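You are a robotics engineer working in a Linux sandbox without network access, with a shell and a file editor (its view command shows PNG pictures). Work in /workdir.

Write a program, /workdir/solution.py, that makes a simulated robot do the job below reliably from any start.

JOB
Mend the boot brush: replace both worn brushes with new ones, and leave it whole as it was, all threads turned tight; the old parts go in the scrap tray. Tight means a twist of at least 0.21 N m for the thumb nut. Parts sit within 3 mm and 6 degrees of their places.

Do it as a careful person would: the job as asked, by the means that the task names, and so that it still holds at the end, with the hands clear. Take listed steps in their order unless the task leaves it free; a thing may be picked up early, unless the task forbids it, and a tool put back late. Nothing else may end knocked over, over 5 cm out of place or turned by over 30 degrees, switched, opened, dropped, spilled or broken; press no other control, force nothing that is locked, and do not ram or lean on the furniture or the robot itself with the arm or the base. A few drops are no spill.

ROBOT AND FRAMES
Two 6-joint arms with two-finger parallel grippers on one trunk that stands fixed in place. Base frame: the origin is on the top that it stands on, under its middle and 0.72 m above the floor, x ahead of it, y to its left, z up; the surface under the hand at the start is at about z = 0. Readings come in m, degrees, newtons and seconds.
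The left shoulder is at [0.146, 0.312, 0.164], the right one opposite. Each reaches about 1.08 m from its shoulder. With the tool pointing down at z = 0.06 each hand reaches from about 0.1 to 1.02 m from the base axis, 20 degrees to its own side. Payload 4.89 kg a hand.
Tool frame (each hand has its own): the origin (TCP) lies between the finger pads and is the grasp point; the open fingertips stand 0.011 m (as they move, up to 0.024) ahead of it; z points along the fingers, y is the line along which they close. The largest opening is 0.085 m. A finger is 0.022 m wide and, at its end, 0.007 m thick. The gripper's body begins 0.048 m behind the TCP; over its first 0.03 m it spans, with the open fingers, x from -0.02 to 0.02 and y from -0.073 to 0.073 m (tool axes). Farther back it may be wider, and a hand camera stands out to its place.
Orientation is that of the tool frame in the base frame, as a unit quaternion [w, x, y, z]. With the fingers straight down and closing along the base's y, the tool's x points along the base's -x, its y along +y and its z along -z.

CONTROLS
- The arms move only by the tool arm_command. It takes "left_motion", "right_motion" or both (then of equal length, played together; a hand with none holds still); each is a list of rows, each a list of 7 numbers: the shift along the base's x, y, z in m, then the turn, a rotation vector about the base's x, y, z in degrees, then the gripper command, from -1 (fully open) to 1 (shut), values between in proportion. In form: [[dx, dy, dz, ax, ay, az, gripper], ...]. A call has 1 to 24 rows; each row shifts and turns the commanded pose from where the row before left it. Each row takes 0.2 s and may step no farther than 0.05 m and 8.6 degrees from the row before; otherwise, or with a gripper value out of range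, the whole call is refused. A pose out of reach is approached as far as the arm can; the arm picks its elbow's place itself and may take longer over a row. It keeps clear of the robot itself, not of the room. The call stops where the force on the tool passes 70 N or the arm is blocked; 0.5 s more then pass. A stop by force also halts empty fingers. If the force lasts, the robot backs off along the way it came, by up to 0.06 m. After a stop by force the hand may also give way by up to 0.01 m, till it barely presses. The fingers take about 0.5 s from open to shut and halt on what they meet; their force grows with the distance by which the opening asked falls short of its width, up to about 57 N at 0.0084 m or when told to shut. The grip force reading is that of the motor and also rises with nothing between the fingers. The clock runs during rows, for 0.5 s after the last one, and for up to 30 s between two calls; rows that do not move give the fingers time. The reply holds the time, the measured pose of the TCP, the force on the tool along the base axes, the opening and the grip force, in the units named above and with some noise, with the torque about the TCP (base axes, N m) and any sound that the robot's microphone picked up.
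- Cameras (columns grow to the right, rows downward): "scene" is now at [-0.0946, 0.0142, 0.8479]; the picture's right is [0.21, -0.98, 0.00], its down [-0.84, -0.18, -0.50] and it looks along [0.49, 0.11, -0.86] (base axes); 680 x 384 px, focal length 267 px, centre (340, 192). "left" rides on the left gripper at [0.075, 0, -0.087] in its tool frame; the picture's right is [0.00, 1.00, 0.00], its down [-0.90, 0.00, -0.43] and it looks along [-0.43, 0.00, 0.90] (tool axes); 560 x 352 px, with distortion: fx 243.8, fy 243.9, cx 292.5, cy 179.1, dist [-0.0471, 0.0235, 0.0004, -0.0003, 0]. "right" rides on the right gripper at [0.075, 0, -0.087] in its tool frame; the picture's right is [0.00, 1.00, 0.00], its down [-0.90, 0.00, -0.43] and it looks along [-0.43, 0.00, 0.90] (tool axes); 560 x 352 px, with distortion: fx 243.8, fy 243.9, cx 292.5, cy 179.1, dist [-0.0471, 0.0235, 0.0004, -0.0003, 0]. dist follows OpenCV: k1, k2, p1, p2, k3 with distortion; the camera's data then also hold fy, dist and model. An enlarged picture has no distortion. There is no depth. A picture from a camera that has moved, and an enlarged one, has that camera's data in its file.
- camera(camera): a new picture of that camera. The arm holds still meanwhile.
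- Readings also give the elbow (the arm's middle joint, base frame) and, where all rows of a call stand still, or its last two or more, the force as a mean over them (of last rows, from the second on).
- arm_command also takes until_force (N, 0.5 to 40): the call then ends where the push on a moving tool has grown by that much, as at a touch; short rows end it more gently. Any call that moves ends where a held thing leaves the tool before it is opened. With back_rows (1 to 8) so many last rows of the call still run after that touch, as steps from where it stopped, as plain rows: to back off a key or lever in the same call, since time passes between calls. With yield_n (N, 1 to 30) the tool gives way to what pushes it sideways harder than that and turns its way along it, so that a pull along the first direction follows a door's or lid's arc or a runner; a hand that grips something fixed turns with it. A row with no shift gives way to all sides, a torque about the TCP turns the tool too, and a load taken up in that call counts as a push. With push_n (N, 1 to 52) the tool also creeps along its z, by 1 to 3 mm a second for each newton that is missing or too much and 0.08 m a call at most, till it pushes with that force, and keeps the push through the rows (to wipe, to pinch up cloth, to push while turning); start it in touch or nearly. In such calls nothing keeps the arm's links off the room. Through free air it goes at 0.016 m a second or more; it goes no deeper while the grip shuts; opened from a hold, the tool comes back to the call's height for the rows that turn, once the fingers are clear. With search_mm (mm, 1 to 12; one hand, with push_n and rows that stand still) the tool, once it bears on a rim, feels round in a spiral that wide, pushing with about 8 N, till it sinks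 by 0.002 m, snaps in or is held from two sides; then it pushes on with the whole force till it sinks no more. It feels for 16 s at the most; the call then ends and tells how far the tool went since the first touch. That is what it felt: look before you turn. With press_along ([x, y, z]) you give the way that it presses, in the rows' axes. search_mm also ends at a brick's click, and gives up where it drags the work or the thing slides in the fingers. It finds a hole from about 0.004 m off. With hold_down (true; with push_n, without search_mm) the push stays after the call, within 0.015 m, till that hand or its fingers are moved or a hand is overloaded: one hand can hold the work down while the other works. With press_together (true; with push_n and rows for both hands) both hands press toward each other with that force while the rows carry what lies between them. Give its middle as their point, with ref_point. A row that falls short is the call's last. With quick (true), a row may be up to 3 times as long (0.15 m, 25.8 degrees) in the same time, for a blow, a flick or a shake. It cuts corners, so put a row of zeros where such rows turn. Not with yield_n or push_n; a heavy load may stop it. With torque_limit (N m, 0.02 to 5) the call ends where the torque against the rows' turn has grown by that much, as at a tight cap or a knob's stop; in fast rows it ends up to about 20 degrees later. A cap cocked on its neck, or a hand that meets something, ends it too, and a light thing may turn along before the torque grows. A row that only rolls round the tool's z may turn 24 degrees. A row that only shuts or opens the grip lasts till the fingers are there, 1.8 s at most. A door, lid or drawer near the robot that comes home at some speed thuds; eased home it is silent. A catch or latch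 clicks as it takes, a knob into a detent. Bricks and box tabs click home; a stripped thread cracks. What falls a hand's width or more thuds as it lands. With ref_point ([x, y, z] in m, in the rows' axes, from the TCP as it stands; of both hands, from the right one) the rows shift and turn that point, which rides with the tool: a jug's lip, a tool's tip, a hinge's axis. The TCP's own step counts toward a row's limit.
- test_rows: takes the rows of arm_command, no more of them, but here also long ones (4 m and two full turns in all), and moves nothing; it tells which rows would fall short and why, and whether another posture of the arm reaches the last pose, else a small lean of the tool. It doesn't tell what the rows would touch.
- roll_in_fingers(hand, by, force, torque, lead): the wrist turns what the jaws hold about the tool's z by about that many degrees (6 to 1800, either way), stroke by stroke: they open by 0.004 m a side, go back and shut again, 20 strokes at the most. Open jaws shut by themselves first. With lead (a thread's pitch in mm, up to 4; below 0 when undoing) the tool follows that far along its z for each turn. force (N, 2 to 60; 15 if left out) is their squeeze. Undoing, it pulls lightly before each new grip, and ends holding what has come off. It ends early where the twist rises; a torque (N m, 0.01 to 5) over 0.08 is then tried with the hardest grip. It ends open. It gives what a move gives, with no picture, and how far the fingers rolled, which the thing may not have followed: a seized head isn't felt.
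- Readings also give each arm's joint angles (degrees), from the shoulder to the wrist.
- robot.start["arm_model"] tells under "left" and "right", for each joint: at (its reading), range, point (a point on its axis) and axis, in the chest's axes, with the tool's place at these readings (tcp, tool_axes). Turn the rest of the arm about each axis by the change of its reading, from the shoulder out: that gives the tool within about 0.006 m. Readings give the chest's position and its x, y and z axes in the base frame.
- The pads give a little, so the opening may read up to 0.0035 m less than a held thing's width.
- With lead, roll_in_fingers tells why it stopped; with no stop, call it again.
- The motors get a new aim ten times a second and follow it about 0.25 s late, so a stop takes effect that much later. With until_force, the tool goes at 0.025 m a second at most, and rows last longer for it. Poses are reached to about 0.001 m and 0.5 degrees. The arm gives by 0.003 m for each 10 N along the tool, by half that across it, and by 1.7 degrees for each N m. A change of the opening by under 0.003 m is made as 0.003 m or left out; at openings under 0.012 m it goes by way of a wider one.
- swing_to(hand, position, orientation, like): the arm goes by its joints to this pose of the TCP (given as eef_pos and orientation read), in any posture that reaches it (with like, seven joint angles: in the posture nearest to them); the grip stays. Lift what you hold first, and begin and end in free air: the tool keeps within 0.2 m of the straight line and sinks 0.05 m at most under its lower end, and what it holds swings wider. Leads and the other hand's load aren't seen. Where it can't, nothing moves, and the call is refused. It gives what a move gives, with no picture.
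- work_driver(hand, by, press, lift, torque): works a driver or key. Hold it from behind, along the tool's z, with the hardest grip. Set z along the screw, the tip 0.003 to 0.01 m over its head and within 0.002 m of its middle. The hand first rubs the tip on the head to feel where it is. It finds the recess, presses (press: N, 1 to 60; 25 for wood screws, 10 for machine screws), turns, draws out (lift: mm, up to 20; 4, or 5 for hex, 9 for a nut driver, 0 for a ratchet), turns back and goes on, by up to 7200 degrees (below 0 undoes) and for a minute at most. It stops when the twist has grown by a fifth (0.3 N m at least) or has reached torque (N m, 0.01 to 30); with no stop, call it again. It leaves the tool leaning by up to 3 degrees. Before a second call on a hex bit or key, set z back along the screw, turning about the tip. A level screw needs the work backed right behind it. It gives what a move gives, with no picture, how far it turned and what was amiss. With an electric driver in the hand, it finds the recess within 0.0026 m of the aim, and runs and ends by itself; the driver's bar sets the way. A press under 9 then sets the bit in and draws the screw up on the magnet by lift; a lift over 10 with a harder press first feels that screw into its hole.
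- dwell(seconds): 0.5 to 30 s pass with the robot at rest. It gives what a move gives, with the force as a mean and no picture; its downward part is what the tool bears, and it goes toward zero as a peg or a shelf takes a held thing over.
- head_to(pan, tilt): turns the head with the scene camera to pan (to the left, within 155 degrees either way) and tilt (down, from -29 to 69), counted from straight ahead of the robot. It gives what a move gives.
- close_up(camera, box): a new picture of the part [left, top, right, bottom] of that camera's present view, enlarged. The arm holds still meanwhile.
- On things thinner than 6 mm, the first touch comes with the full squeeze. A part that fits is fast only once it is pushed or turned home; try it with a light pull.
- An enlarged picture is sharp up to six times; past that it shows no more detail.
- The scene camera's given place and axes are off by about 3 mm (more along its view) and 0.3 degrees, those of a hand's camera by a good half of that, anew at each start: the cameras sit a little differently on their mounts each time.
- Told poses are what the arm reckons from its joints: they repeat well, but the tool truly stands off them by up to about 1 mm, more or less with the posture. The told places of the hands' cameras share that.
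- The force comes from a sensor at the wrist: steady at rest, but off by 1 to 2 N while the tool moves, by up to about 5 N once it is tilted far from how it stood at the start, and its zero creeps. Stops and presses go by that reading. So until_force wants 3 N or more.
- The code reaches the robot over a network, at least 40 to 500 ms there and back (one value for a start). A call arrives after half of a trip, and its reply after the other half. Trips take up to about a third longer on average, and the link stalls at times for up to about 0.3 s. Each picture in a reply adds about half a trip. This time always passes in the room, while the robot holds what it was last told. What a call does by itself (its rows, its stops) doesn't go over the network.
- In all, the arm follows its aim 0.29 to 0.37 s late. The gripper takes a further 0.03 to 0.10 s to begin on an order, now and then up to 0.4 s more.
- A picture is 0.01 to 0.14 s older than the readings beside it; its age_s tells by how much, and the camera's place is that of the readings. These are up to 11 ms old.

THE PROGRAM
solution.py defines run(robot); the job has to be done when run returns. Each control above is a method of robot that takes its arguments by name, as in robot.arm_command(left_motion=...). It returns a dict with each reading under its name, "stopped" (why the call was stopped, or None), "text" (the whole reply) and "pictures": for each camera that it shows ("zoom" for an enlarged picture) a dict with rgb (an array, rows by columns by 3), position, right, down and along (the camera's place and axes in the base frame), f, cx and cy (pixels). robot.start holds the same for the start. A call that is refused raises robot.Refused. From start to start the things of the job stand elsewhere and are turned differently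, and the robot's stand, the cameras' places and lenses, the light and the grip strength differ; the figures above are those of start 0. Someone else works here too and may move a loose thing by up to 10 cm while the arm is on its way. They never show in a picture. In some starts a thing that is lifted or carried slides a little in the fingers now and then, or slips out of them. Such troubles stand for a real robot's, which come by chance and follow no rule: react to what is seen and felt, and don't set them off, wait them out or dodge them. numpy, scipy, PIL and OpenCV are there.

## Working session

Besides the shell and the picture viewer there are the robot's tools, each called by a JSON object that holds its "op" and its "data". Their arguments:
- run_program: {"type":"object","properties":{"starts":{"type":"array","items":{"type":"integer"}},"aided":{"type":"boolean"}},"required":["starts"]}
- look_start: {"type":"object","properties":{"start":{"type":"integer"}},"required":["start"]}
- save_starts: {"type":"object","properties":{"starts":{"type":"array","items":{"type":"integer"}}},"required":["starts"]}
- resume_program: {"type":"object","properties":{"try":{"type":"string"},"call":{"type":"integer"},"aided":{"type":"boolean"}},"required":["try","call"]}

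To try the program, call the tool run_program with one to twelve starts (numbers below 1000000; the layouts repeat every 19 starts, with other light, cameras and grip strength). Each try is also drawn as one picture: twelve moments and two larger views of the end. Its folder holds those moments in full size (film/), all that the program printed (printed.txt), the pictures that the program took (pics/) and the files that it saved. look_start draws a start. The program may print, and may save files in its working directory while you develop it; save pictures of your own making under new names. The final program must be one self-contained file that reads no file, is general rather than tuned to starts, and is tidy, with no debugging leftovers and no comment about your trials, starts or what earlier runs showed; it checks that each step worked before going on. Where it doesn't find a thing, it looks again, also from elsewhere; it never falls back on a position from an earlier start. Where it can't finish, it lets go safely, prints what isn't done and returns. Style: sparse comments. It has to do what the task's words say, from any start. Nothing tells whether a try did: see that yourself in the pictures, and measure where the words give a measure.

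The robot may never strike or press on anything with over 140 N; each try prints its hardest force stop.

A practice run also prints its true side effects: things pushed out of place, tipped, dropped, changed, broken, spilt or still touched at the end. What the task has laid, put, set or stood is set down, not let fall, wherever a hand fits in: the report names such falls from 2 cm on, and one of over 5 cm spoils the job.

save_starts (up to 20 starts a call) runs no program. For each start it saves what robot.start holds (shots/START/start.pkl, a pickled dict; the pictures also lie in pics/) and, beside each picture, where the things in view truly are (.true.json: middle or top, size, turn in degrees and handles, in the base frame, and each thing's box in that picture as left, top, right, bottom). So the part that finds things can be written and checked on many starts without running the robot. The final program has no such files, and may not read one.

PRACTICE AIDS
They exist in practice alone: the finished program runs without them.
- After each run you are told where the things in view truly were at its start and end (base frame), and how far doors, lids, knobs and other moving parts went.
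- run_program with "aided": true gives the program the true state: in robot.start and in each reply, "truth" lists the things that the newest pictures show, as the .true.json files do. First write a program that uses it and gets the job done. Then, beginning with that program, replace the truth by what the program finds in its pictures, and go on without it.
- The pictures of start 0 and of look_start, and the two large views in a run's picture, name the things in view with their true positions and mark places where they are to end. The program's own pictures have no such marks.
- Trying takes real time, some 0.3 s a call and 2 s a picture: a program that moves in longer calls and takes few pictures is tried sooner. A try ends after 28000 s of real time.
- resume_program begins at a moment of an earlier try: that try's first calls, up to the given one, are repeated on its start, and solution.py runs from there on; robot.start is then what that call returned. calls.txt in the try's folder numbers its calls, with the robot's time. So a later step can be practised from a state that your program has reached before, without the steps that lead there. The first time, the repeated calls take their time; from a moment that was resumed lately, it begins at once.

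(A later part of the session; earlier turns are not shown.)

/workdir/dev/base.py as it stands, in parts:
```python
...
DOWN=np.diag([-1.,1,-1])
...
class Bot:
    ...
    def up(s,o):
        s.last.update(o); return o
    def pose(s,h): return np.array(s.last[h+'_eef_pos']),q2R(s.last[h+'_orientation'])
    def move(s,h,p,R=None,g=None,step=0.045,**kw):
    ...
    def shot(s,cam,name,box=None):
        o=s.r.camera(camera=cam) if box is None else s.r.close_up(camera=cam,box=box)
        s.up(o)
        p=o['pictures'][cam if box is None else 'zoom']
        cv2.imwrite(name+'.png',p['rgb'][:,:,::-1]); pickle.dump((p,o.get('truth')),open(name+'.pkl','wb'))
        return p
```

{"op": "run_program", "data": {"starts": [0], "aided": true}}

```text
start 0: the program ran to its end; ended at 22 s after 17 calls; force stops 0; side effects: none; picture: runs/003_start0/film.png
truly, at the start (base frame, m): boot brush frame middle [0.37, 0.21, 0.063], turned -90.0 degrees; new brush middle [0.324, 0.549, 0.026], turned 46.0 degrees; new brush middle [0.37, 0.418, 0.026], turned -90.0 degrees; clamp frame middle [0.377, 0.21, 0.097], turned -90.0 degrees; thumb nut middle [0.312, 0.306, 0.111], turned -90.0 degrees; thumb nut middle [0.428, 0.306, 0.111], turned -90.0 degrees; thumb nut middle [0.312, 0.114, 0.111], turned -90.0 degrees; thumb nut middle [0.428, 0.114, 0.111], turned -90.0 degrees; worn brush middle [0.37, 0.292, 0.074], turned -90.0 degrees; worn brush middle [0.37, 0.128, 0.074], turned 90.0 degrees; scrub scrap top [0.37, -0.27, 0.013], turned -90.0 degrees; boot brush leaflet middle [0.652, 0.071, 0.133], turned -90.0 degrees; entrance door lever middle [0.767, -0.241, 0.36], turned to -0.0 degrees (shut 0.0, open 35.0); repair work board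 middle [0.37, 0.095, 0.005], turned -90.0 degrees
truly, at the end (base frame, m): boot brush frame middle [0.37, 0.21, 0.063], turned -90.0 degrees; new brush middle [0.324, 0.549, 0.026], turned 46.0 degrees; new brush middle [0.37, 0.418, 0.026], turned -90.0 degrees; clamp frame middle [0.377, 0.21, 0.097], turned -90.0 degrees; thumb nut middle [0.312, 0.306, 0.111], turned -90.0 degrees; thumb nut middle [0.428, 0.306, 0.111], turned -90.0 degrees; thumb nut middle [0.312, 0.114, 0.111], turned -90.0 degrees; thumb nut middle [0.428, 0.114, 0.111], turned -90.0 degrees; worn brush middle [0.37, 0.292, 0.074], turned -90.0 degrees; worn brush middle [0.37, 0.128, 0.074], turned 90.0 degrees; scrub scrap top [0.37, -0.27, 0.013], turned -90.0 degrees; repair work board middle [0.37, 0.095, 0.005], turned -90.0 degrees; boot brush leaflet middle [0.652, 0.071, 0.133], turned -90.0 degrees; scrap tray middle [0.37, -0.27, 0.022], turned -90.0 degrees
truly, parts that move: entrance door lever turns from 0 (shut) to 35 (open) degrees: -0 at the start, -0 to -0 on the way, -0 at the end
time_s: 2.6
left_eef_pos: [0.4499, 0.5608, 0.3255]
left_orientation: [0.001, 0.0, 1.0, 0.0]
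left_force: [0.0, -0.2, 0.0]
left_moment: [0.02, 0.0, 0.01]
left_opening: 0.0851
left_grip_force: 0.0
left_joint angles: [-38.7, -13.6, 0.0, 105.0, 91.4, 90.0, -38.8]
left_elbow: [-0.013, 0.352, 0.5771]
right_eef_pos: [0.4495, -0.3509, 0.3498]
right_orientation: [0.002, 0.0, 1.0, 0.003]
right_force: [0.0, 0.5, 0.8]
right_moment: [-0.09, 0.0, 0.02]
right_opening: 0.0851
right_grip_force: 0.1
right_joint angles: [-9.9, -16.4, 0.0, 103.5, 87.2, 89.7, -9.9]
right_elbow: [-0.0571, -0.3921, 0.5719]
right joints allow a turn about the tool's z of: [180.0, -160.0]
chest position: [0.0001, -0.0, 0.164]
chest axes: [[1.0, -0.0001, 0.0], [0.0001, 1.0, 0.0], [0.0, 0.0, 1.0]]
head pan, tilt: [12.3, 59.7]
dict_keys(['stopped', 'text', 'time_s', 'left_eef_pos', 'left_orientation', 'left_force', 'left_moment', 'left_opening', 'left_grip_force', 'left_joint angles', 'left_elbow', 'right_eef_pos', 'right_orientation', 'right_force', 'right_moment', 'right_opening', 'right_grip_force', 'right_joint angles', 'right_elbow', "right joints allow a turn about the tool's z of", 'chest position', 'chest axes', 'head pan, tilt', 'truth', 'pictures']) dict_keys([])
{'position': array([-0.0946,  0.0142,  0.8479]), 'right': array([ 0.2126, -0.9771,  0.    ]), 'down': array([-0.8438, -0.1836, -0.5042]), 'along': array([ 0.4927,  0.1072, -0.8636]), 'f': 933.0, 'cx': 217.8, 'cy': 460.8, 'age_s': 0.031, 'rgb': (384, 680, 3)}
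{'position': array([0.3492, 0.2121, 0.3714]), 'right': array([ 0.0011,  1.    , -0.0069]), 'down': array([ 1.    , -0.0011,  0.0075]), 'along': array([ 0.0075, -0.0069, -1.    ]), 'f': 298.1, 'cx': 282.9, 'cy': 173.9, 'age_s': 0.045, 'rgb': (350, 560, 3)}
```

```bash
cd /workdir; ls -R runs/003_start0; cat runs/003_start0/calls.txt
```

```text
runs/003_start0:
brush.pkl
brush.png
calls.txt
film
film.png
l0.pkl
l0.png
l1.pkl
l1.png
l1z.pkl
l1z.png
l2.pkl
l2.png
leaf.pkl
leaf.png
pics
printed.txt
r0.pkl
r0.png
r0z.pkl
r0z.png
r1.pkl
r1.png
r1z.pkl
r1z.png
s0.pkl
s0.png
solution.py

runs/003_start0/film:
00_0s.png
01_0s.png
02_3s.png
03_3s.png
04_9s.png
05_9s.png
06_16s.png
07_16s.png
08_22s.png
09_22s.png
10_22s.png
11_22s.png

runs/003_start0/pics:
000_left.json
000_left.png
000_right.json
000_right.png
000_scene.json
000_scene.png
002_scene.json
002_scene.png
003_zoom.json
003_zoom.png
004_zoom.json
004_zoom.png
006_left.json
006_left.png
009_left.json
009_left.png
010_zoom.json
010_zoom.png
012_left.json
012_left.png
015_right.json
015_right.png
016_zoom.json
016_zoom.png
018_right.json
018_right.png
019_zoom.json
019_zoom.png
1 2.6 s arm_command
2 3.0 s camera
3 3.6 s close_up
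4 4.1 s close_up
5 7.1 s arm_command
6 7.4 s camera
7 9.3 s arm_command
8 9.7 s camera
9 10.2 s close_up
10 12.7 s arm_command
11 13.1 s camera
12 16.4 s arm_command
13 16.8 s camera
14 17.3 s close_up
15 20.8 s arm_command
16 21.2 s camera
17 21.7 s close_up
```

View /workdir/runs/003_start0/leaf.png

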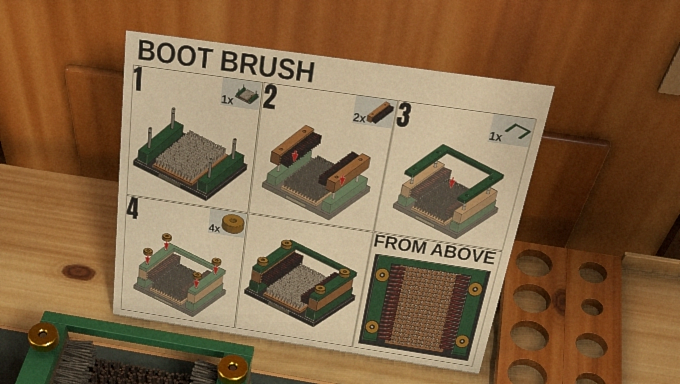

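View /workdir/runs/003_start0/brush.png

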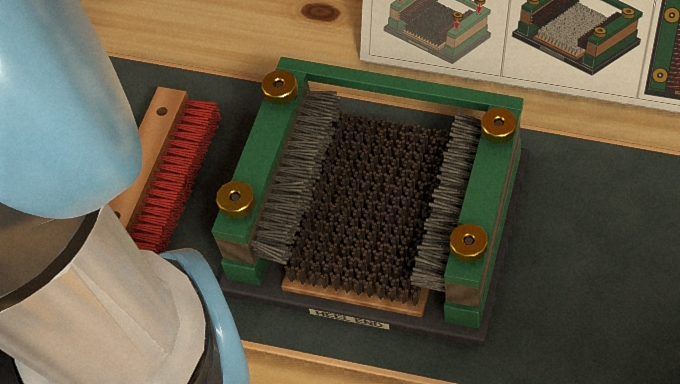

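View /workdir/runs/003_start0/l1z.png

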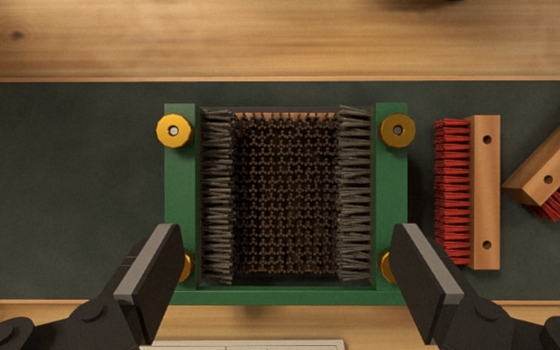

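View /workdir/runs/003_start0/l2.png

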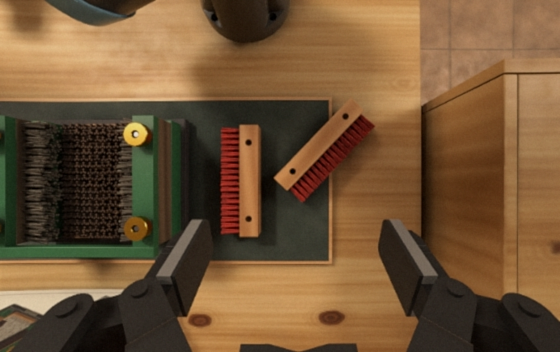

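View /workdir/runs/003_start0/r0z.png

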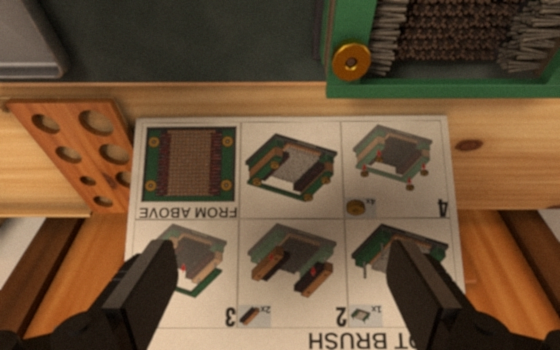

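View /workdir/runs/003_start0/r1z.png

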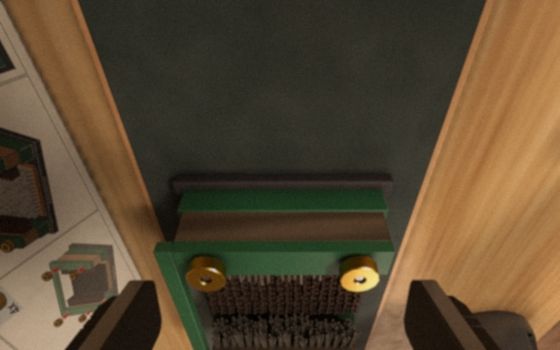

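View /workdir/runs/003_start0/film.png

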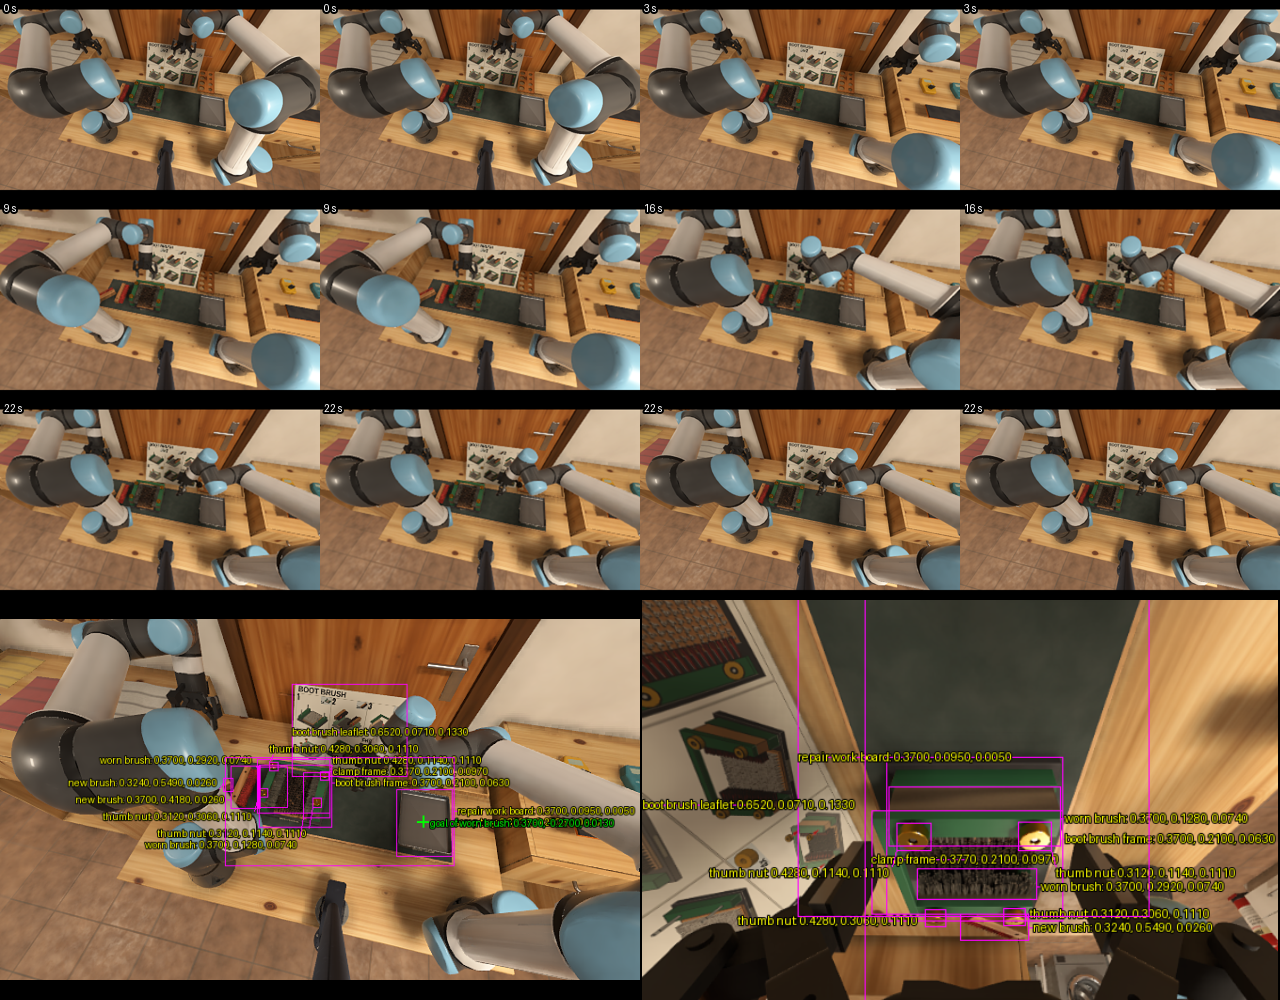

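```bash
cd /workdir; cat >> dev/base.py <<'E'
    def rep(s,h,tag,o=None):
        L=s.last; p,R=s.pose(h)
        print(f"[{L['time_s']:.1f}] {tag}: p={p} rv={np.round(Rot.from_matrix(R@DOWN.T).as_rotvec(degrees=True),2)} F={L[h+'_force']} M={L[h+'_moment']} open={L[h+'_opening']} gf={L[h+'_grip_force']} stop={L['stopped']}")
        extra=[l for l in L['text'].split('\n') if not l.startswith(('left_','right_','chest','head','time_s','left joints','right joints'))]
        if extra: print('     ',extra)
    def grip(s,h,w,n=1):
        s.g[h]=float(np.clip(1-2*w/0.085,-1,1))
        return s.up(s.r.arm_command(**{h+'_motion':[[0]*6+[s.g[h]]]*n}))
E
cat dev/base.py > solution.py; cat >> solution.py <<'E'
def run(robot):
    b=Bot(robot); h='left'
    b.move('right',[0.35,-0.40,0.35],DOWN)
    b.move(h,[0.37,0.0,0.25],DOWN); b.rep(h,'move')
    b.up(robot.dwell(seconds=1)); b.rep(h,'dwell')
    b.move(h,[0.37,0.0,0.06],DOWN); b.rep(h,'move')
    b.up(robot.arm_command(left_motion=[[0]*6+[-1]])); b.rep(h,'zero')
    b.up(robot.arm_command(left_motion=[[0]*6+[-1]])); b.rep(h,'zero')
    b.move(h,[0.37,0.0,0.06],DOWN); b.rep(h,'move')
    for w in [0.085,0.06,0.045,0.03,0.014]:
        b.grip(h,w); b.rep(h,f'grip {w}')
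        b.move(h,[0.37,0.0,0.015],DOWN,until_force=4,step=0.004); b.rep(h,'touch')
        b.up(robot.dwell(seconds=0.5)); b.rep(h,'dwell')
        b.move(h,[0.37,0.0,0.045],DOWN); b.rep(h,'up')
    b.grip(h,0.05)
    b.move(h,[0.37,0.0,0.18],DOWN)
    b.move(h,[0.312+0.075,0.114,0.16],DOWN)
    b.shot(h,'a0'); b.shot(h,'a0z',[222,0,362,130])
    b.move(h,[0.312,0.114,0.16],DOWN)
    b.shot(h,'a1')
    b.move(h,[0.312,0.114,0.128],DOWN); b.rep(h,'at nut')
    b.shot(h,'a2')
    b.grip(h,0.0); b.rep(h,'shut')
    b.shot(h,'a3')
    for k in range(8):
        b.up(robot.roll_in_fingers(hand=h,by=-360,force=30,torque=0.6,lead=-1.25)); b.rep(h,'roll')
        print(b.last['left_joint angles'],[ (k,v) for k,v in b.last.items() if not k.startswith(('left_','right_','chest','head','text','truth','pictures'))])
        b.shot(h,f'r{k}',[200,160,390,300])
        print([t for t in b.last['truth']['things'] if t['name']=='thumb nut'] if isinstance(b.last['truth'],dict) else [t for t in b.last['truth'] if t['name']=='thumb nut'])
        if 'off' in b.last['text']: break
E
```

```text
(no output)
```

{"op": "run_program", "data": {"starts": [0], "aided": true}}

```text
start 0: the program ran to its end; ended at 345 s after 54 calls; force stops 0; side effects: scrub nut is still touched; picture: runs/004_start0/film.png
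truly, at the start (base frame, m): boot brush frame middle [0.37, 0.21, 0.063], turned -90.0 degrees; new brush middle [0.324, 0.549, 0.026], turned 46.0 degrees; new brush middle [0.37, 0.418, 0.026], turned -90.0 degrees; clamp frame middle [0.377, 0.21, 0.097], turned -90.0 degrees; thumb nut middle [0.312, 0.306, 0.111], turned -90.0 degrees; thumb nut middle [0.428, 0.306, 0.111], turned -90.0 degrees; thumb nut middle [0.312, 0.114, 0.111], turned -90.0 degrees; thumb nut middle [0.428, 0.114, 0.111], turned -90.0 degrees; worn brush middle [0.37, 0.292, 0.074], turned -90.0 degrees; worn brush middle [0.37, 0.128, 0.074], turned 90.0 degrees; scrub scrap top [0.37, -0.27, 0.013], turned -90.0 degrees; boot brush leaflet middle [0.652, 0.071, 0.133], turned -90.0 degrees; entrance door lever middle [0.767, -0.241, 0.36], turned to -0.0 degrees (shut 0.0, open 35.0); repair work board middle [0.37, 0.095, 0.005], turned -90.0 degrees
truly, at the end (base frame, m): boot brush frame middle [0.37, 0.21, 0.063], turned -90.0 degrees; new brush middle [0.324, 0.549, 0.026], turned 46.0 degrees; new brush middle [0.37, 0.418, 0.026], turned -90.0 degrees; clamp frame middle [0.377, 0.21, 0.097], turned -90.0 degrees; thumb nut middle [0.312, 0.306, 0.111], turned -90.0 degrees; thumb nut middle [0.428, 0.306, 0.111], turned -90.0 degrees; thumb nut middle [0.311, 0.114, 0.128], turned -22.0 degrees; thumb nut middle [0.427, 0.114, 0.111], turned -90.0 degrees; worn brush middle [0.37, 0.292, 0.074], turned -90.0 degrees; worn brush middle [0.369, 0.128, 0.074], turned 90.0 degrees; scrub scrap top [0.37, -0.27, 0.013], turned -90.0 degrees; repair work board middle [0.37, 0.095, 0.005], turned -90.0 degrees; boot brush leaflet middle [0.652, 0.071, 0.133], turned -90.0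 degrees; scrap tray middle [0.37, -0.27, 0.022], turned -90.0 degrees; entrance door lever middle [0.767, -0.241, 0.36], turned to -0.0 degrees (shut 0.0, open 35.0)
truly, parts that move: entrance door lever turns from 0 (shut) to 35 (open) degrees: -0 at the start, -0 to -0 on the way, -0 at the end
7, 0.6262, 0.0009], [-0.0009, -0.0002, 1.0]], 'slides': [False, False, False, False, False, False, False], 'tcp': [0.4499, 0.5611, 0.1617], 'tool_axes': [[-1.0, -0.0001, -0.0009], [-0.0001, 1.0, 0.0002], [0.0009, 0.0002, -1.0]]}, 'right': {'at': [29.29, 21.77, 0.0, 68.89, 90.76, 89.98, 29.32], 'range': [[-170.0, 170.0], [-95.0, 112.0], [0.0, 0.0], [2.0, 164.0], [-66.0, 273.0], [-170.0, 170.0], [-175.0, 175.0]], 'point': [[0.06, -0.42, 0.0], [-0.0075, -0.2996, 0.0], [-0.0075, -0.2996, 0.0], [0.1941, -0.3368, 0.3947], [0.5359, -0.145, 0.3902], [0.4738, -0.0343, 0.3902], [0.5612, 0.0148, 0.2904]], 'axis': [[0.0, 0.0, 1.0], [-0.4892, 0.8722, 0.0], [0.0, 0.0, 0.0], [-0.4892, 0.8722, 0.0], [0.4892, -0.8722, 0.0], [-0.8722, -0.4892, -0.0018], [0.0014, 0.0012, -1.0]], 'slides': [False, False, False, False, False, False, False], 'tcp': [0.5614, 0.0149, 0.1484], 'tool_axes': [[-1.0, 0.0005, -0.0014], [0.0005, 1.0, 0.0012], [0.0014, 0.0012, -1.0]]}}), ("right joints allow a turn about the tool's z of", [190.0, -150.0]), ("left joints allow a turn about the tool's z of", [200.0, -140.0]), ('stopped in row 12 (left hand)', "the force on the tool changed by as much as was asked; the commanded pose now lies on the row's line, as far along as the tool got"), ('stopped in row 7 (left hand)', "the force on the tool changed by as much as was asked; the commanded pose now lies on the row's line, as far along as the tool got"), ('stopped in row 6 (left hand)', "the force on the tool changed by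 as much as was asked; the commanded pose now lies on the row's line, as far along as the tool got"), ('stopped in row 5 (left hand)', "the force on the tool changed by as much as was asked; the commanded pose now lies on the row's line, as far along as the tool got"), ('taken', ''), ('2.62 times; it has an f, cx and cy of its own', ''), ('fingers rolled', -110.0), ('strokes', 2), ('2.47 times; it has an f, cx and cy of its own', '')]
[{'name': 'thumb nut', 'centre': [0.312, 0.306, 0.111], 'size': [0.03, 0.029, 0.016], 'yaw': -90.0, 'tilt': 0, 'foot_top_z': [0.103, 0.119]}, {'name': 'thumb nut', 'centre': [0.428, 0.306, 0.111], 'size': [0.03, 0.029, 0.016], 'yaw': -90.0, 'tilt': 0, 'foot_top_z': [0.103, 0.119]}, {'name': 'thumb nut', 'centre': [0.311, 0.114, 0.128], 'size': [0.03, 0.029, 0.016], 'yaw': -22.0, 'tilt': 2, 'foot_top_z': [0.12, 0.137]}, {'name': 'thumb nut', 'centre': [0.427, 0.114, 0.111], 'size': [0.03, 0.029, 0.016], 'yaw': -90.0, 'tilt': 0, 'foot_top_z': [0.103, 0.119]}]
```

```bash
cd /workdir; cut -c1-520 runs/004_start0/printed.txt | grep -v "^\[-\?[0-9.]*, " ; tail -22 runs/004_start0/calls.txt
```

```text
[6.7] move: p=[ 0.3698 -0.0005  0.25  ] rv=[0.11 0.   0.  ] F=[0.3, 0.0, 0.7] M=[-0.01, 0.03, -0.01] open=0.0851 gf=0.0 stop=None
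[8.6] dwell: p=[ 3.703e-01 -3.000e-04  2.501e-01] rv=[0. 0. 0.] F=[0.5, 0.0, 0.3] M=[-0.01, 0.06, -0.01] open=0.0851 gf=0.0 stop=None
[10.6] move: p=[ 3.70e-01 -2.00e-04  5.97e-02] rv=[0.11 0.   0.  ] F=[0.7, 0.4, 0.2] M=[-0.08, 0.09, 0.02] open=0.0851 gf=0.0 stop=None
[11.8] zero: p=[ 3.699e-01 -1.000e-04  6.000e-02] rv=[0. 0. 0.] F=[0.6, 0.9, 0.5] M=[-0.13, 0.08, 0.01] open=0.0851 gf=0.0 stop=None
[12.9] zero: p=[ 3.699e-01 -1.000e-04  6.000e-02] rv=[0. 0. 0.] F=[0.5, 0.4, 0.4] M=[-0.07, 0.08, 0.02] open=0.0851 gf=0.0 stop=None
[14.1] move: p=[ 3.699e-01 -1.000e-04  6.000e-02] rv=[0. 0. 0.] F=[0.0, 0.9, 0.3] M=[-0.13, 0.01, 0.01] open=0.0851 gf=0.1 stop=None
[15.3] grip 0.085: p=[ 3.699e-01 -1.000e-04  6.000e-02] rv=[0. 0. 0.] F=[0.5, 0.7, 0.1] M=[-0.12, 0.07, 0.01] open=0.0851 gf=0.0 stop=None
STOP stopped in row 12 (left hand): the force on the tool changed by as much as was asked; the commanded pose now lies on the row's line, as far along as the tool got
[18.8] touch: p=[ 0.3704 -0.0005  0.0199] rv=[0. 0. 0.] F=[0.6, 0.1, 1.3] M=[-0.04, 0.07, 0.01] open=0.0851 gf=0.0 stop=stopped in row 12 (left hand): the force on the tool changed by as much as was asked; the commanded pose now lies on the row's line, as far along as the tool got
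      ["stopped in row 12 (left hand): the force on the tool changed by as much as was asked; the commanded pose now lies on the row's line, as far along as the tool got"]
[20.2] dwell: p=[ 0.3703 -0.0004  0.0199] rv=[0. 0. 0.] F=[0.7, 0.7, 0.9] M=[-0.1, 0.1, 0.02] open=0.0851 gf=0.0 stop=None
[21.4] up: p=[0.3699 0.0008 0.0447] rv=[ 0.   -0.11  0.  ] F=[0.0, 0.1, -0.2] M=[-0.03, 0.01, -0.02] open=0.0851 gf=0.1 stop=None
[22.7] grip 0.06: p=[0.3699 0.0008 0.0446] rv=[0. 0. 0.] F=[0.2, 0.3, 0.1] M=[-0.06, 0.05, -0.02] open=0.0605 gf=0.0 stop=None
STOP stopped in row 7 (left hand): the force on the tool changed by as much as was asked; the commanded pose now lies on the row's line, as far along as the tool got
[25.0] touch: p=[3.698e-01 1.000e-04 2.800e-02] rv=[0. 0. 0.] F=[0.3, 0.7, 0.8] M=[-0.08, 0.06, -0.01] open=0.0605 gf=0.3 stop=stopped in row 7 (left hand): the force on the tool changed by as much as was asked; the commanded pose now lies on the row's line, as far along as the tool got
      ["stopped in row 7 (left hand): the force on the tool changed by as much as was asked; the commanded pose now lies on the row's line, as far along as the tool got"]
[26.4] dwell: p=[3.698e-01 1.000e-04 2.800e-02] rv=[0. 0. 0.] F=[0.0, 0.8, 0.6] M=[-0.08, 0.04, 0.0] open=0.0605 gf=0.1 stop=None
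[27.5] up: p=[3.699e-01 1.000e-04 4.490e-02] rv=[ 0.   -0.11  0.  ] F=[0.3, -0.1, -1.0] M=[0.0, 0.04, -0.01] open=0.0605 gf=0.0 stop=None
[28.9] grip 0.045: p=[3.698e-01 2.000e-04 4.470e-02] rv=[0. 0. 0.] F=[0.4, -0.4, -0.9] M=[0.05, 0.06, 0.0] open=0.0451 gf=0.0 stop=None
STOP stopped in row 6 (left hand): the force on the tool changed by as much as was asked; the commanded pose now lies on the row's line, as far along as the tool got
[30.9] touch: p=[3.697e-01 1.000e-04 3.080e-02] rv=[0. 0. 0.] F=[0.2, 0.1, 1.5] M=[0.01, 0.05, -0.02] open=0.0451 gf=0.1 stop=stopped in row 6 (left hand): the force on the tool changed by as much as was asked; the commanded pose now lies on the row's line, as far along as the tool got
      ["stopped in row 6 (left hand): the force on the tool changed by as much as was asked; the commanded pose now lies on the row's line, as far along as the tool got"]
[32.3] dwell: p=[3.697e-01 1.000e-04 3.080e-02] rv=[0. 0. 0.] F=[0.3, 0.2, 1.0] M=[-0.02, 0.06, 0.0] open=0.0451 gf=0.0 stop=None
[33.4] up: p=[0.3707 0.0005 0.0448] rv=[ 0.   -0.11  0.  ] F=[0.4, 0.1, -0.2] M=[-0.01, 0.07, -0.01] open=0.0451 gf=0.0 stop=None
[34.8] grip 0.03: p=[3.706e-01 3.000e-04 4.530e-02] rv=[ 0.   -0.11  0.  ] F=[0.7, 0.6, -0.3] M=[-0.08, 0.1, 0.0] open=0.0304 gf=0.0 stop=None
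STOP stopped in row 5 (left hand): the force on the tool changed by as much as was asked; the commanded pose now lies on the row's line, as far along as the tool got
[36.7] touch: p=[3.70e-01 2.00e-04 3.28e-02] rv=[0. 0. 0.] F=[0.4, -0.3, 1.2] M=[0.04, 0.07, 0.0] open=0.0304 gf=0.0 stop=stopped in row 5 (left hand): the force on the tool changed by as much as was asked; the commanded pose now lies on the row's line, as far along as the tool got
      ["stopped in row 5 (left hand): the force on the tool changed by as much as was asked; the commanded pose now lies on the row's line, as far along as the tool got"]
[38.0] dwell: p=[3.70e-01 2.00e-04 3.28e-02] rv=[ 0.   -0.11  0.  ] F=[0.5, 0.0, 0.7] M=[0.01, 0.07, 0.01] open=0.0304 gf=0.0 stop=None
[39.2] up: p=[ 0.3701 -0.      0.0448] rv=[ 0.   -0.11  0.  ] F=[0.4, 0.1, -0.9] M=[-0.01, 0.05, -0.01] open=0.0304 gf=0.1 stop=None
[40.6] grip 0.014: p=[3.702e-01 1.000e-04 4.480e-02] rv=[-0.11  0.34  0.  ] F=[0.2, 0.5, -0.5] M=[-0.06, 0.05, -0.01] open=0.0144 gf=0.1 stop=None
STOP stopped in row 5 (left hand): the force on the tool changed by as much as was asked; the commanded pose now lies on the row's line, as far along as the tool got
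[42.4] touch: p=[ 3.70e-01 -3.00e-04  3.36e-02] rv=[0. 0. 0.] F=[0.2, 0.7, 0.7] M=[-0.1, 0.03, -0.02] open=0.0144 gf=0.1 stop=stopped in row 5 (left hand): the force on the tool changed by as much as was asked; the commanded pose now lies on the row's line, as far along as the tool got
      ["stopped in row 5 (left hand): the force on the tool changed by as much as was asked; the commanded pose now lies on the row's line, as far along as the tool got"]
[43.8] dwell: p=[ 3.699e-01 -3.000e-04  3.360e-02] rv=[ 0.   -0.11  0.  ] F=[0.1, 0.4, 0.3] M=[-0.06, 0.02, -0.01] open=0.0144 gf=0.0 stop=None
[44.9] up: p=[0.3697 0.     0.0447] rv=[ 0.   -0.11  0.  ] F=[-0.2, 0.1, 0.3] M=[-0.01, -0.04, -0.02] open=0.0144 gf=0.1 stop=None
[53.8] at nut: p=[0.312  0.1134 0.128 ] rv=[-0.11  0.    0.  ] F=[0.7, 0.3, 0.8] M=[-0.04, 0.08, 0.03] open=0.0506 gf=0.1 stop=None
[56.6] shut: p=[0.3119 0.1138 0.1283] rv=[0.11 0.   0.  ] F=[-0.3, 0.4, 0.1] M=[-0.19, -0.06, -0.05] open=0.0301 gf=57.3 stop=None
[94.5] roll: p=[0.3116 0.1143 0.1293] rv=[-0.46 -0.34 -0.23] F=[-0.1, 0.1, -0.1] M=[-0.02, 0.0, -0.02] open=0.0445 gf=0.0 stop=None
      ['fingers rolled: -360.0', 'strokes: 4']
[{'name': 'thumb nut', 'centre': [0.312, 0.306, 0.111], 'size': [0.03, 0.029, 0.016], 'yaw': -90.0, 'tilt': 0, 'foot_top_z': [0.103, 0.119]}, {'name': 'thumb nut', 'centre': [0.428, 0.306, 0.111], 'size': [0.03, 0.029, 0.016], 'yaw': -90.0, 'tilt': 0, 'foot_top_z': [0.103, 0.119]}, {'name': 'thumb nut', 'centre': [0.312, 0.114, 0.112], 'size': [0.03, 0.029, 0.016], 'yaw': -90.0, 'tilt': 0, 'foot_top_z': [0.104, 0.12]}, {'name': 'thumb nut', 'centre': [0.428, 0.114, 0.111], 'size': [0.03, 0.029, 0.016], 'yaw': -90.0
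[132.9] roll: p=[0.3117 0.1142 0.1303] rv=[-0.46 -0.46 -0.34] F=[0.3, -0.1, 0.4] M=[0.0, 0.06, 0.01] open=0.0445 gf=0.1 stop=None
      ['fingers rolled: -360.0', 'strokes: 4']
[{'name': 'thumb nut', 'centre': [0.312, 0.306, 0.111], 'size': [0.03, 0.029, 0.016], 'yaw': -90.0, 'tilt': 0, 'foot_top_z': [0.103, 0.119]}, {'name': 'thumb nut', 'centre': [0.428, 0.306, 0.111], 'size': [0.03, 0.029, 0.016], 'yaw': -90.0, 'tilt': 0, 'foot_top_z': [0.103, 0.119]}, {'name': 'thumb nut', 'centre': [0.312, 0.114, 0.113], 'size': [0.03, 0.029, 0.016], 'yaw': -91.0, 'tilt': 0, 'foot_top_z': [0.105, 0.121]}, {'name': 'thumb nut', 'centre': [0.428, 0.114, 0.111], 'size': [0.03, 0.029, 0.016], 'yaw': -90.
[171.7] roll: p=[0.3116 0.1143 0.1315] rv=[-0.34 -0.69 -0.46] F=[-0.3, 0.5, 0.3] M=[-0.11, -0.04, -0.01] open=0.0445 gf=0.0 stop=None
      ['fingers rolled: -360.0', 'strokes: 4']
[{'name': 'thumb nut', 'centre': [0.312, 0.306, 0.111], 'size': [0.03, 0.029, 0.016], 'yaw': -90.0, 'tilt': 0, 'foot_top_z': [0.103, 0.119]}, {'name': 'thumb nut', 'centre': [0.428, 0.306, 0.111], 'size': [0.03, 0.029, 0.016], 'yaw': -90.0, 'tilt': 0, 'foot_top_z': [0.103, 0.119]}, {'name': 'thumb nut', 'centre': [0.311, 0.114, 0.115], 'size': [0.03, 0.029, 0.016], 'yaw': -91.0, 'tilt': 0, 'foot_top_z': [0.107, 0.123]}, {'name': 'thumb nut', 'centre': [0.427, 0.114, 0.111], 'size': [0.03, 0.029, 0.016], 'yaw': -90.
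[209.9] roll: p=[0.3113 0.1143 0.1326] rv=[ 0.11 -0.92 -0.92] F=[-0.3, 0.1, 0.2] M=[-0.01, -0.03, 0.0] open=0.0445 gf=0.1 stop=None
      ['fingers rolled: -360.0', 'strokes: 4']
[{'name': 'thumb nut', 'centre': [0.312, 0.306, 0.111], 'size': [0.03, 0.029, 0.016], 'yaw': -90.0, 'tilt': 0, 'foot_top_z': [0.103, 0.119]}, {'name': 'thumb nut', 'centre': [0.428, 0.306, 0.111], 'size': [0.03, 0.029, 0.016], 'yaw': -90.0, 'tilt': 0, 'foot_top_z': [0.103, 0.119]}, {'name': 'thumb nut', 'centre': [0.311, 0.114, 0.116], 'size': [0.03, 0.029, 0.016], 'yaw': -91.0, 'tilt': 0, 'foot_top_z': [0.108, 0.124]}, {'name': 'thumb nut', 'centre': [0.427, 0.114, 0.111], 'size': [0.03, 0.029, 0.016], 'yaw': -90.
[247.9] roll: p=[0.3111 0.1141 0.1333] rv=[ 1.03 -1.26 -0.69] F=[-0.2, 0.4, -0.1] M=[-0.05, -0.02, -0.01] open=0.0445 gf=0.0 stop=None
      ['fingers rolled: -360.0', 'strokes: 4']
[{'name': 'thumb nut', 'centre': [0.312, 0.306, 0.111], 'size': [0.03, 0.029, 0.016], 'yaw': -90.0, 'tilt': 0, 'foot_top_z': [0.103, 0.119]}, {'name': 'thumb nut', 'centre': [0.428, 0.306, 0.111], 'size': [0.03, 0.029, 0.016], 'yaw': -90.0, 'tilt': 0, 'foot_top_z': [0.103, 0.119]}, {'name': 'thumb nut', 'centre': [0.311, 0.114, 0.117], 'size': [0.03, 0.029, 0.016], 'yaw': -91.0, 'tilt': 0, 'foot_top_z': [0.109, 0.125]}, {'name': 'thumb nut', 'centre': [0.427, 0.114, 0.111], 'size': [0.03, 0.029, 0.016], 'yaw': -90.
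[288.5] roll: p=[0.3112 0.114  0.1347] rv=[ 1.26 -1.03 -0.8 ] F=[0.2, -0.4, 0.2] M=[0.05, 0.04, 0.0] open=0.0445 gf=0.1 stop=None
      ['fingers rolled: -360.0', 'strokes: 4']
[{'name': 'thumb nut', 'centre': [0.312, 0.306, 0.111], 'size': [0.03, 0.029, 0.016], 'yaw': -90.0, 'tilt': 0, 'foot_top_z': [0.103, 0.119]}, {'name': 'thumb nut', 'centre': [0.428, 0.306, 0.111], 'size': [0.03, 0.029, 0.016], 'yaw': -90.0, 'tilt': 0, 'foot_top_z': [0.103, 0.119]}, {'name': 'thumb nut', 'centre': [0.311, 0.114, 0.118], 'size': [0.03, 0.029, 0.016], 'yaw': -91.0, 'tilt': 0, 'foot_top_z': [0.11, 0.126]}, {'name': 'thumb nut', 'centre': [0.427, 0.114, 0.111], 'size': [0.03, 0.029, 0.016], 'yaw': -90.0
[335.4] roll: p=[0.3109 0.1138 0.1406] rv=[ 0.92 -1.49  4.47] F=[0.2, 0.6, 0.2] M=[-0.08, 0.02, -0.02] open=0.0291 gf=56.3 stop=it has come off its thread and is still held
      ['fingers rolled: -360.0', 'strokes: 6', 'stopped: it has come off its thread and is still held']
[{'name': 'thumb nut', 'centre': [0.312, 0.306, 0.111], 'size': [0.03, 0.029, 0.016], 'yaw': -90.0, 'tilt': 0, 'foot_top_z': [0.103, 0.119]}, {'name': 'thumb nut', 'centre': [0.428, 0.306, 0.111], 'size': [0.03, 0.029, 0.016], 'yaw': -90.0, 'tilt': 0, 'foot_top_z': [0.103, 0.119]}, {'name': 'thumb nut', 'centre': [0.311, 0.114, 0.123], 'size': [0.03, 0.029, 0.016], 'yaw': -132.0, 'tilt': 1, 'foot_top_z': [0.115, 0.132]}, {'name': 'thumb nut', 'centre': [0.427, 0.114, 0.111], 'size': [0.03, 0.029, 0.016], 'yaw': -90
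[344.1] roll: p=[0.3108 0.1139 0.1457] rv=[ -0.68  -1.77 114.74] F=[0.0, -0.1, -0.3] M=[0.01, 0.01, -0.01] open=0.0291 gf=56.6 stop=it has come off its thread and is still held
      ['fingers rolled: -110.0', 'strokes: 2', 'stopped: it has come off its thread and is still held']
[{'name': 'thumb nut', 'centre': [0.312, 0.306, 0.111], 'size': [0.03, 0.029, 0.016], 'yaw': -90.0, 'tilt': 0, 'foot_top_z': [0.103, 0.119]}, {'name': 'thumb nut', 'centre': [0.428, 0.306, 0.111], 'size': [0.03, 0.029, 0.016], 'yaw': -90.0, 'tilt': 0, 'foot_top_z': [0.103, 0.119]}, {'name': 'thumb nut', 'centre': [0.311, 0.114, 0.128], 'size': [0.03, 0.029, 0.016], 'yaw': -22.0, 'tilt': 2, 'foot_top_z': [0.12, 0.137]}, {'name': 'thumb nut', 'centre': [0.427, 0.114, 0.111], 'size': [0.03, 0.029, 0.016], 'yaw': -90.0
33 52.1 s arm_command
34 52.5 s camera
35 53.8 s arm_command
36 54.3 s camera
37 56.6 s arm_command
38 57.1 s camera
39 94.5 s roll_in_fingers
40 94.9 s close_up
41 132.9 s roll_in_fingers
42 133.3 s close_up
43 171.7 s roll_in_fingers
44 172.0 s close_up
45 209.9 s roll_in_fingers
46 210.2 s close_up
47 247.9 s roll_in_fingers
48 248.2 s close_up
49 288.5 s roll_in_fingers
50 288.9 s close_up
51 335.4 s roll_in_fingers
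52 335.8 s close_up
53 344.1 s roll_in_fingers
54 344.5 s close_up
```

```bash
cd /workdir; cat > dev/mont.py <<'E'
import sys,cv2,numpy as np
out=sys.argv[1]; cols=int(sys.argv[2]); ims=[cv2.imread(f) for f in sys.argv[3:]]
import os
sc=float(os.environ.get('SC',1))
ims=[cv2.resize(i,None,fx=sc,fy=sc,interpolation=cv2.INTER_AREA if sc<1 else cv2.INTER_CUBIC) for i in ims]
H=max(i.shape[0] for i in ims);W=max(i.shape[1] for i in ims)
rows=(len(ims)+cols-1)//cols
M=np.zeros((rows*H,cols*W,3),np.uint8)
for k,i in enumerate(ims):
    cv2.putText(i,'/'.join(sys.argv[3+k].split('/')[-3:]).replace('runs/','').replace('pics/','')[-34:],(3,12),0,0.4,(255,255,255),1)
    M[k//cols*H:k//cols*H+i.shape[0],k%cols*W:k%cols*W+i.shape[1]]=i
cv2.imwrite(out,M)
E
R=runs/004_start0; python3 dev/mont.py /tmp/m.png 2 $R/a0.png $R/a0z.png $R/a1.png $R/a3.png $R/r5.png $R/r7.png
```

```text
(no output)
```

View /tmp/m.png

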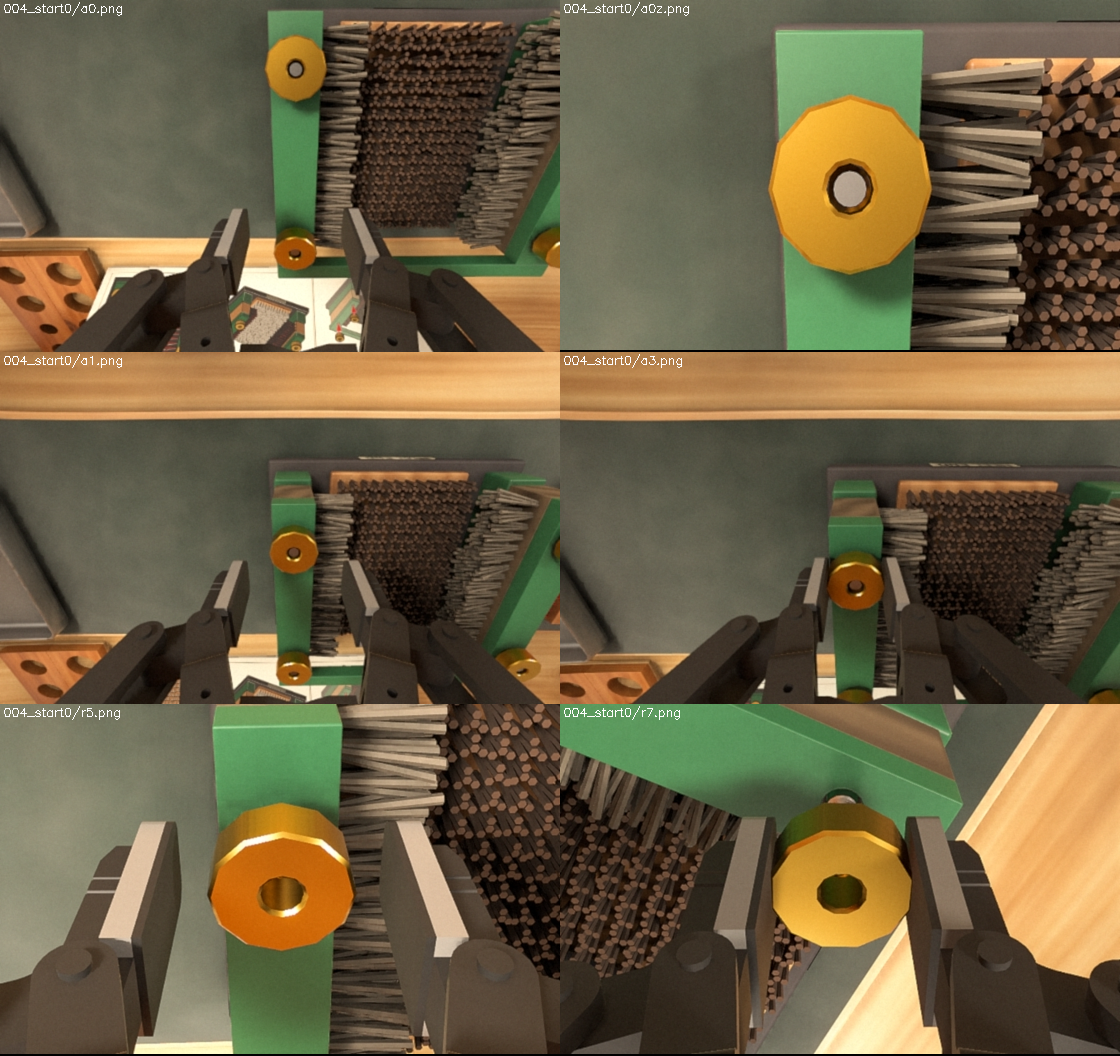

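```bash
cd /workdir; ls -l --time-style=full-iso runs/004_start0/*.png runs/004_start0/solution.py solution.py | head; cat > dev/base.py <<'E'
import numpy as np, cv2, pickle, time
from scipy.spatial.transform import Rotation as Rot
np.set_printoptions(precision=4,suppress=True)
def q2R(q): return Rot.from_quat([q[1],q[2],q[3],q[0]]).as_matrix()
DOWN=np.diag([-1.,1,-1])
def Rz(d): return Rot.from_euler('z',d,degrees=True).as_matrix()
def Ry(d): return Rot.from_euler('y',d,degrees=True).as_matrix()
def Rx(d): return Rot.from_euler('x',d,degrees=True).as_matrix()
class Bot:
    def __init__(s,robot):
        s.r=robot; s.last=dict(robot.start); s.g={'left':-1,'right':-1}; s.n=0; s.t0=time.time()
        if s.last['left_opening']<0.08: s.g['left']=1 if s.last['left_grip_force']>10 else 1-2*s.last['left_opening']/0.085
    def up(s,o):
        s.last.update(o); return o
    def pose(s,h='left'): return np.array(s.last[h+'_eef_pos']),q2R(s.last[h+'_orientation'])
    def yaw(s,h='left'):
        R=s.pose(h)[1]@DOWN.T
        return np.degrees(np.arctan2(R[1,0],R[0,0]))
    def rows(s,rows,h='left',**kw):
        return s.up(s.r.arm_command(**{h+'_motion':[[float(v) for v in r] for r in rows]},**kw))
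    def move(s,p,R=None,g=None,step=0.045,h='left',**kw):
        p0,R0=s.pose(h)
        if R is None: R=R0
        if g is not None: s.g[h]=g
        d=np.array(p)-p0; rv=Rot.from_matrix(R@R0.T).as_rotvec(degrees=True)
        n=int(max(1,np.ceil(np.linalg.norm(d)/step),np.ceil(np.linalg.norm(rv)/8)))
        rows=[list(d/n)+list(rv/n)+[s.g[h]]]*n
        for i in range(0,n,24):
            o=s.rows(rows[i:i+24],h,**kw)
            if o['stopped']: break
        return o
    def fine(s,p,R):
        s.move(p,R)
        for k in range(2):
            if np.linalg.norm(s.pose()[0]-p)<0.0004: break
            s.move(p,R)
    def shot(s,name,box=None,cam='left'):
        o=s.r.camera(camera=cam) if box is None else s.r.close_up(camera=cam,box=box)
        s.up(o)
        p=o['pictures'][cam if box is None else 'zoom']
        cv2.imwrite(name+'.png',p['rgb'][:,:,::-1]); pickle.dump((p,o.get('truth'),{k:v for k,v in o.items() if k.startswith('left')}),open(name+'.pkl','wb'))
        return p
    def rep(s,tag,h='left'):
        L=s.last; p,R=s.pose(h)
        print(f"[{L['time_s']:.1f}|{time.time()-s.t0:.0f}] {tag}: p={p} rv={np.round(Rot.from_matrix(R@DOWN.T).as_rotvec(degrees=True),2)} j={L[h+'_joint angles'][-1]} F={L[h+'_force']} M={L[h+'_moment']} open={L[h+'_opening']} gf={L[h+'_grip_force']}")
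        extra=[l[:150] for l in L['text'].split('\n') if not l.startswith(('left_','right_','chest','head','time_s','left joints','right joints'))]
        if extra: print('     ',extra)
    def grip(s,w,n=1,h='left'):
        s.g[h]=float(np.clip(1-2*w/0.085,-1,1))
        return s.rows([[0]*6+[s.g[h]]]*n,h)
    def spin(s,deg,h='left',**kw):
        n=int(np.ceil(abs(deg)/23.5))
        z=s.pose(h)[1][:,2]
        return s.rows([[0,0,0]+list(-z*deg/n)+[s.g[h]]]*n,h,**kw)
    def truth(s,name):
        t=s.last['truth']; t=t['things'] if isinstance(t,dict) else t
        return [(x['centre'],x['yaw'],x['tilt']) for x in t if x['name']==name]
E
cat dev/base.py > solution.py; cat >> solution.py <<'E'
def run(robot):
    b=Bot(robot)
    b.move([0.25,-0.62,0.40],DOWN,h='right')
    b.move([0.37,0.21,0.26],Ry(25)@DOWN); b.shot('top')
    b.grip(0.045)
    studs=[(0.312,0.114),(0.428,0.114),(0.312,0.306),(0.428,0.306)]
    for i,(x,y) in enumerate(studs):
        b.move([x,y,0.16],DOWN); b.rep('above')
        j=b.last['left_joint angles'][-1]
        if i==0:
            for a in [-120,-60,0,60,120]:
                b.spin(a-b.yaw()); b.fine(np.array([x,y,0.16]),Rz(a)@DOWN); b.rep('cal'); b.shot(f'cal{a}',[232,150,352,250])
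        a0=-120
        b.spin(a0-b.yaw()); b.rep('wound')
        z=0.128
        for k in range(12):
            b.fine(np.array([x,y,z]),Rz(a0)@DOWN); b.rep('set')
            b.grip(0.0 if k==0 else 0.027); b.rep('shut')
            b.spin(270); b.rep('turned')
            z+=0.00125*270/360
            p=b.pose()[0]
            b.rows([[0,0,0.003,0,0,0,b.g['left']]]+[[0]*6+[b.g['left']]]*2); b.rep('pull')
            dz=b.pose()[0][2]-p[2]
            if dz>0.0023 and k>3: break
            b.rows([[0,0,-0.002,0,0,0,b.g['left']]])
            b.grip(0.04); b.spin(-270)
        b.grip(0.0)
        b.shot(f'off{i}',[200,160,390,300]); print(b.truth('thumb nut'))
        b.move([x,y,0.16]); b.spin(-b.yaw() if b.yaw()>0 else -b.yaw()-360); b.rep('back')
        sy=-0.12+0.052*i
        b.move([0.262,sy,0.16],Rz(90)@DOWN)
        b.move([0.262,sy,0.045],Rz(90)@DOWN); b.rep('low')
        b.move([0.262,sy,0.025],Rz(90)@DOWN,until_force=3,step=0.003); b.rep('down')
        b.grip(0.045); b.move([0.262,sy,0.16],Rz(90)@DOWN)
    b.move([0.37,0.21,0.26],Ry(25)@DOWN); b.shot('top2'); print(b.truth('thumb nut'),b.truth('boot brush frame'))
E
```

```text
-rw-r--r-- 1 agent agent  311691 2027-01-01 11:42:27.608878771 +0000 runs/004_start0/a0.png
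-rw-r--r-- 1 agent agent  271650 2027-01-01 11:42:28.264878799 +0000 runs/004_start0/a0z.png
-rw-r--r-- 1 agent agent  276030 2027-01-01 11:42:29.912878869 +0000 runs/004_start0/a1.png
-rw-r--r-- 1 agent agent  269186 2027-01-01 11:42:31.520878936 +0000 runs/004_start0/a2.png
-rw-r--r-- 1 agent agent  269645 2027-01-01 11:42:36.660879153 +0000 runs/004_start0/a3.png
-rw-r--r-- 1 agent agent 1529986 1970-01-01 00:00:00.000000000 +0000 runs/004_start0/film.png
-rw-r--r-- 1 agent agent  282347 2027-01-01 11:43:37.460881718 +0000 runs/004_start0/r0.png
-rw-r--r-- 1 agent agent  286340 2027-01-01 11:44:39.940884353 +0000 runs/004_start0/r1.png
-rw-r--r-- 1 agent agent  285704 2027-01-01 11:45:51.012887351 +0000 runs/004_start0/r2.png
-rw-r--r-- 1 agent agent  286140 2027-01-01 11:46:50.788889872 +0000 runs/004_start0/r3.png
```

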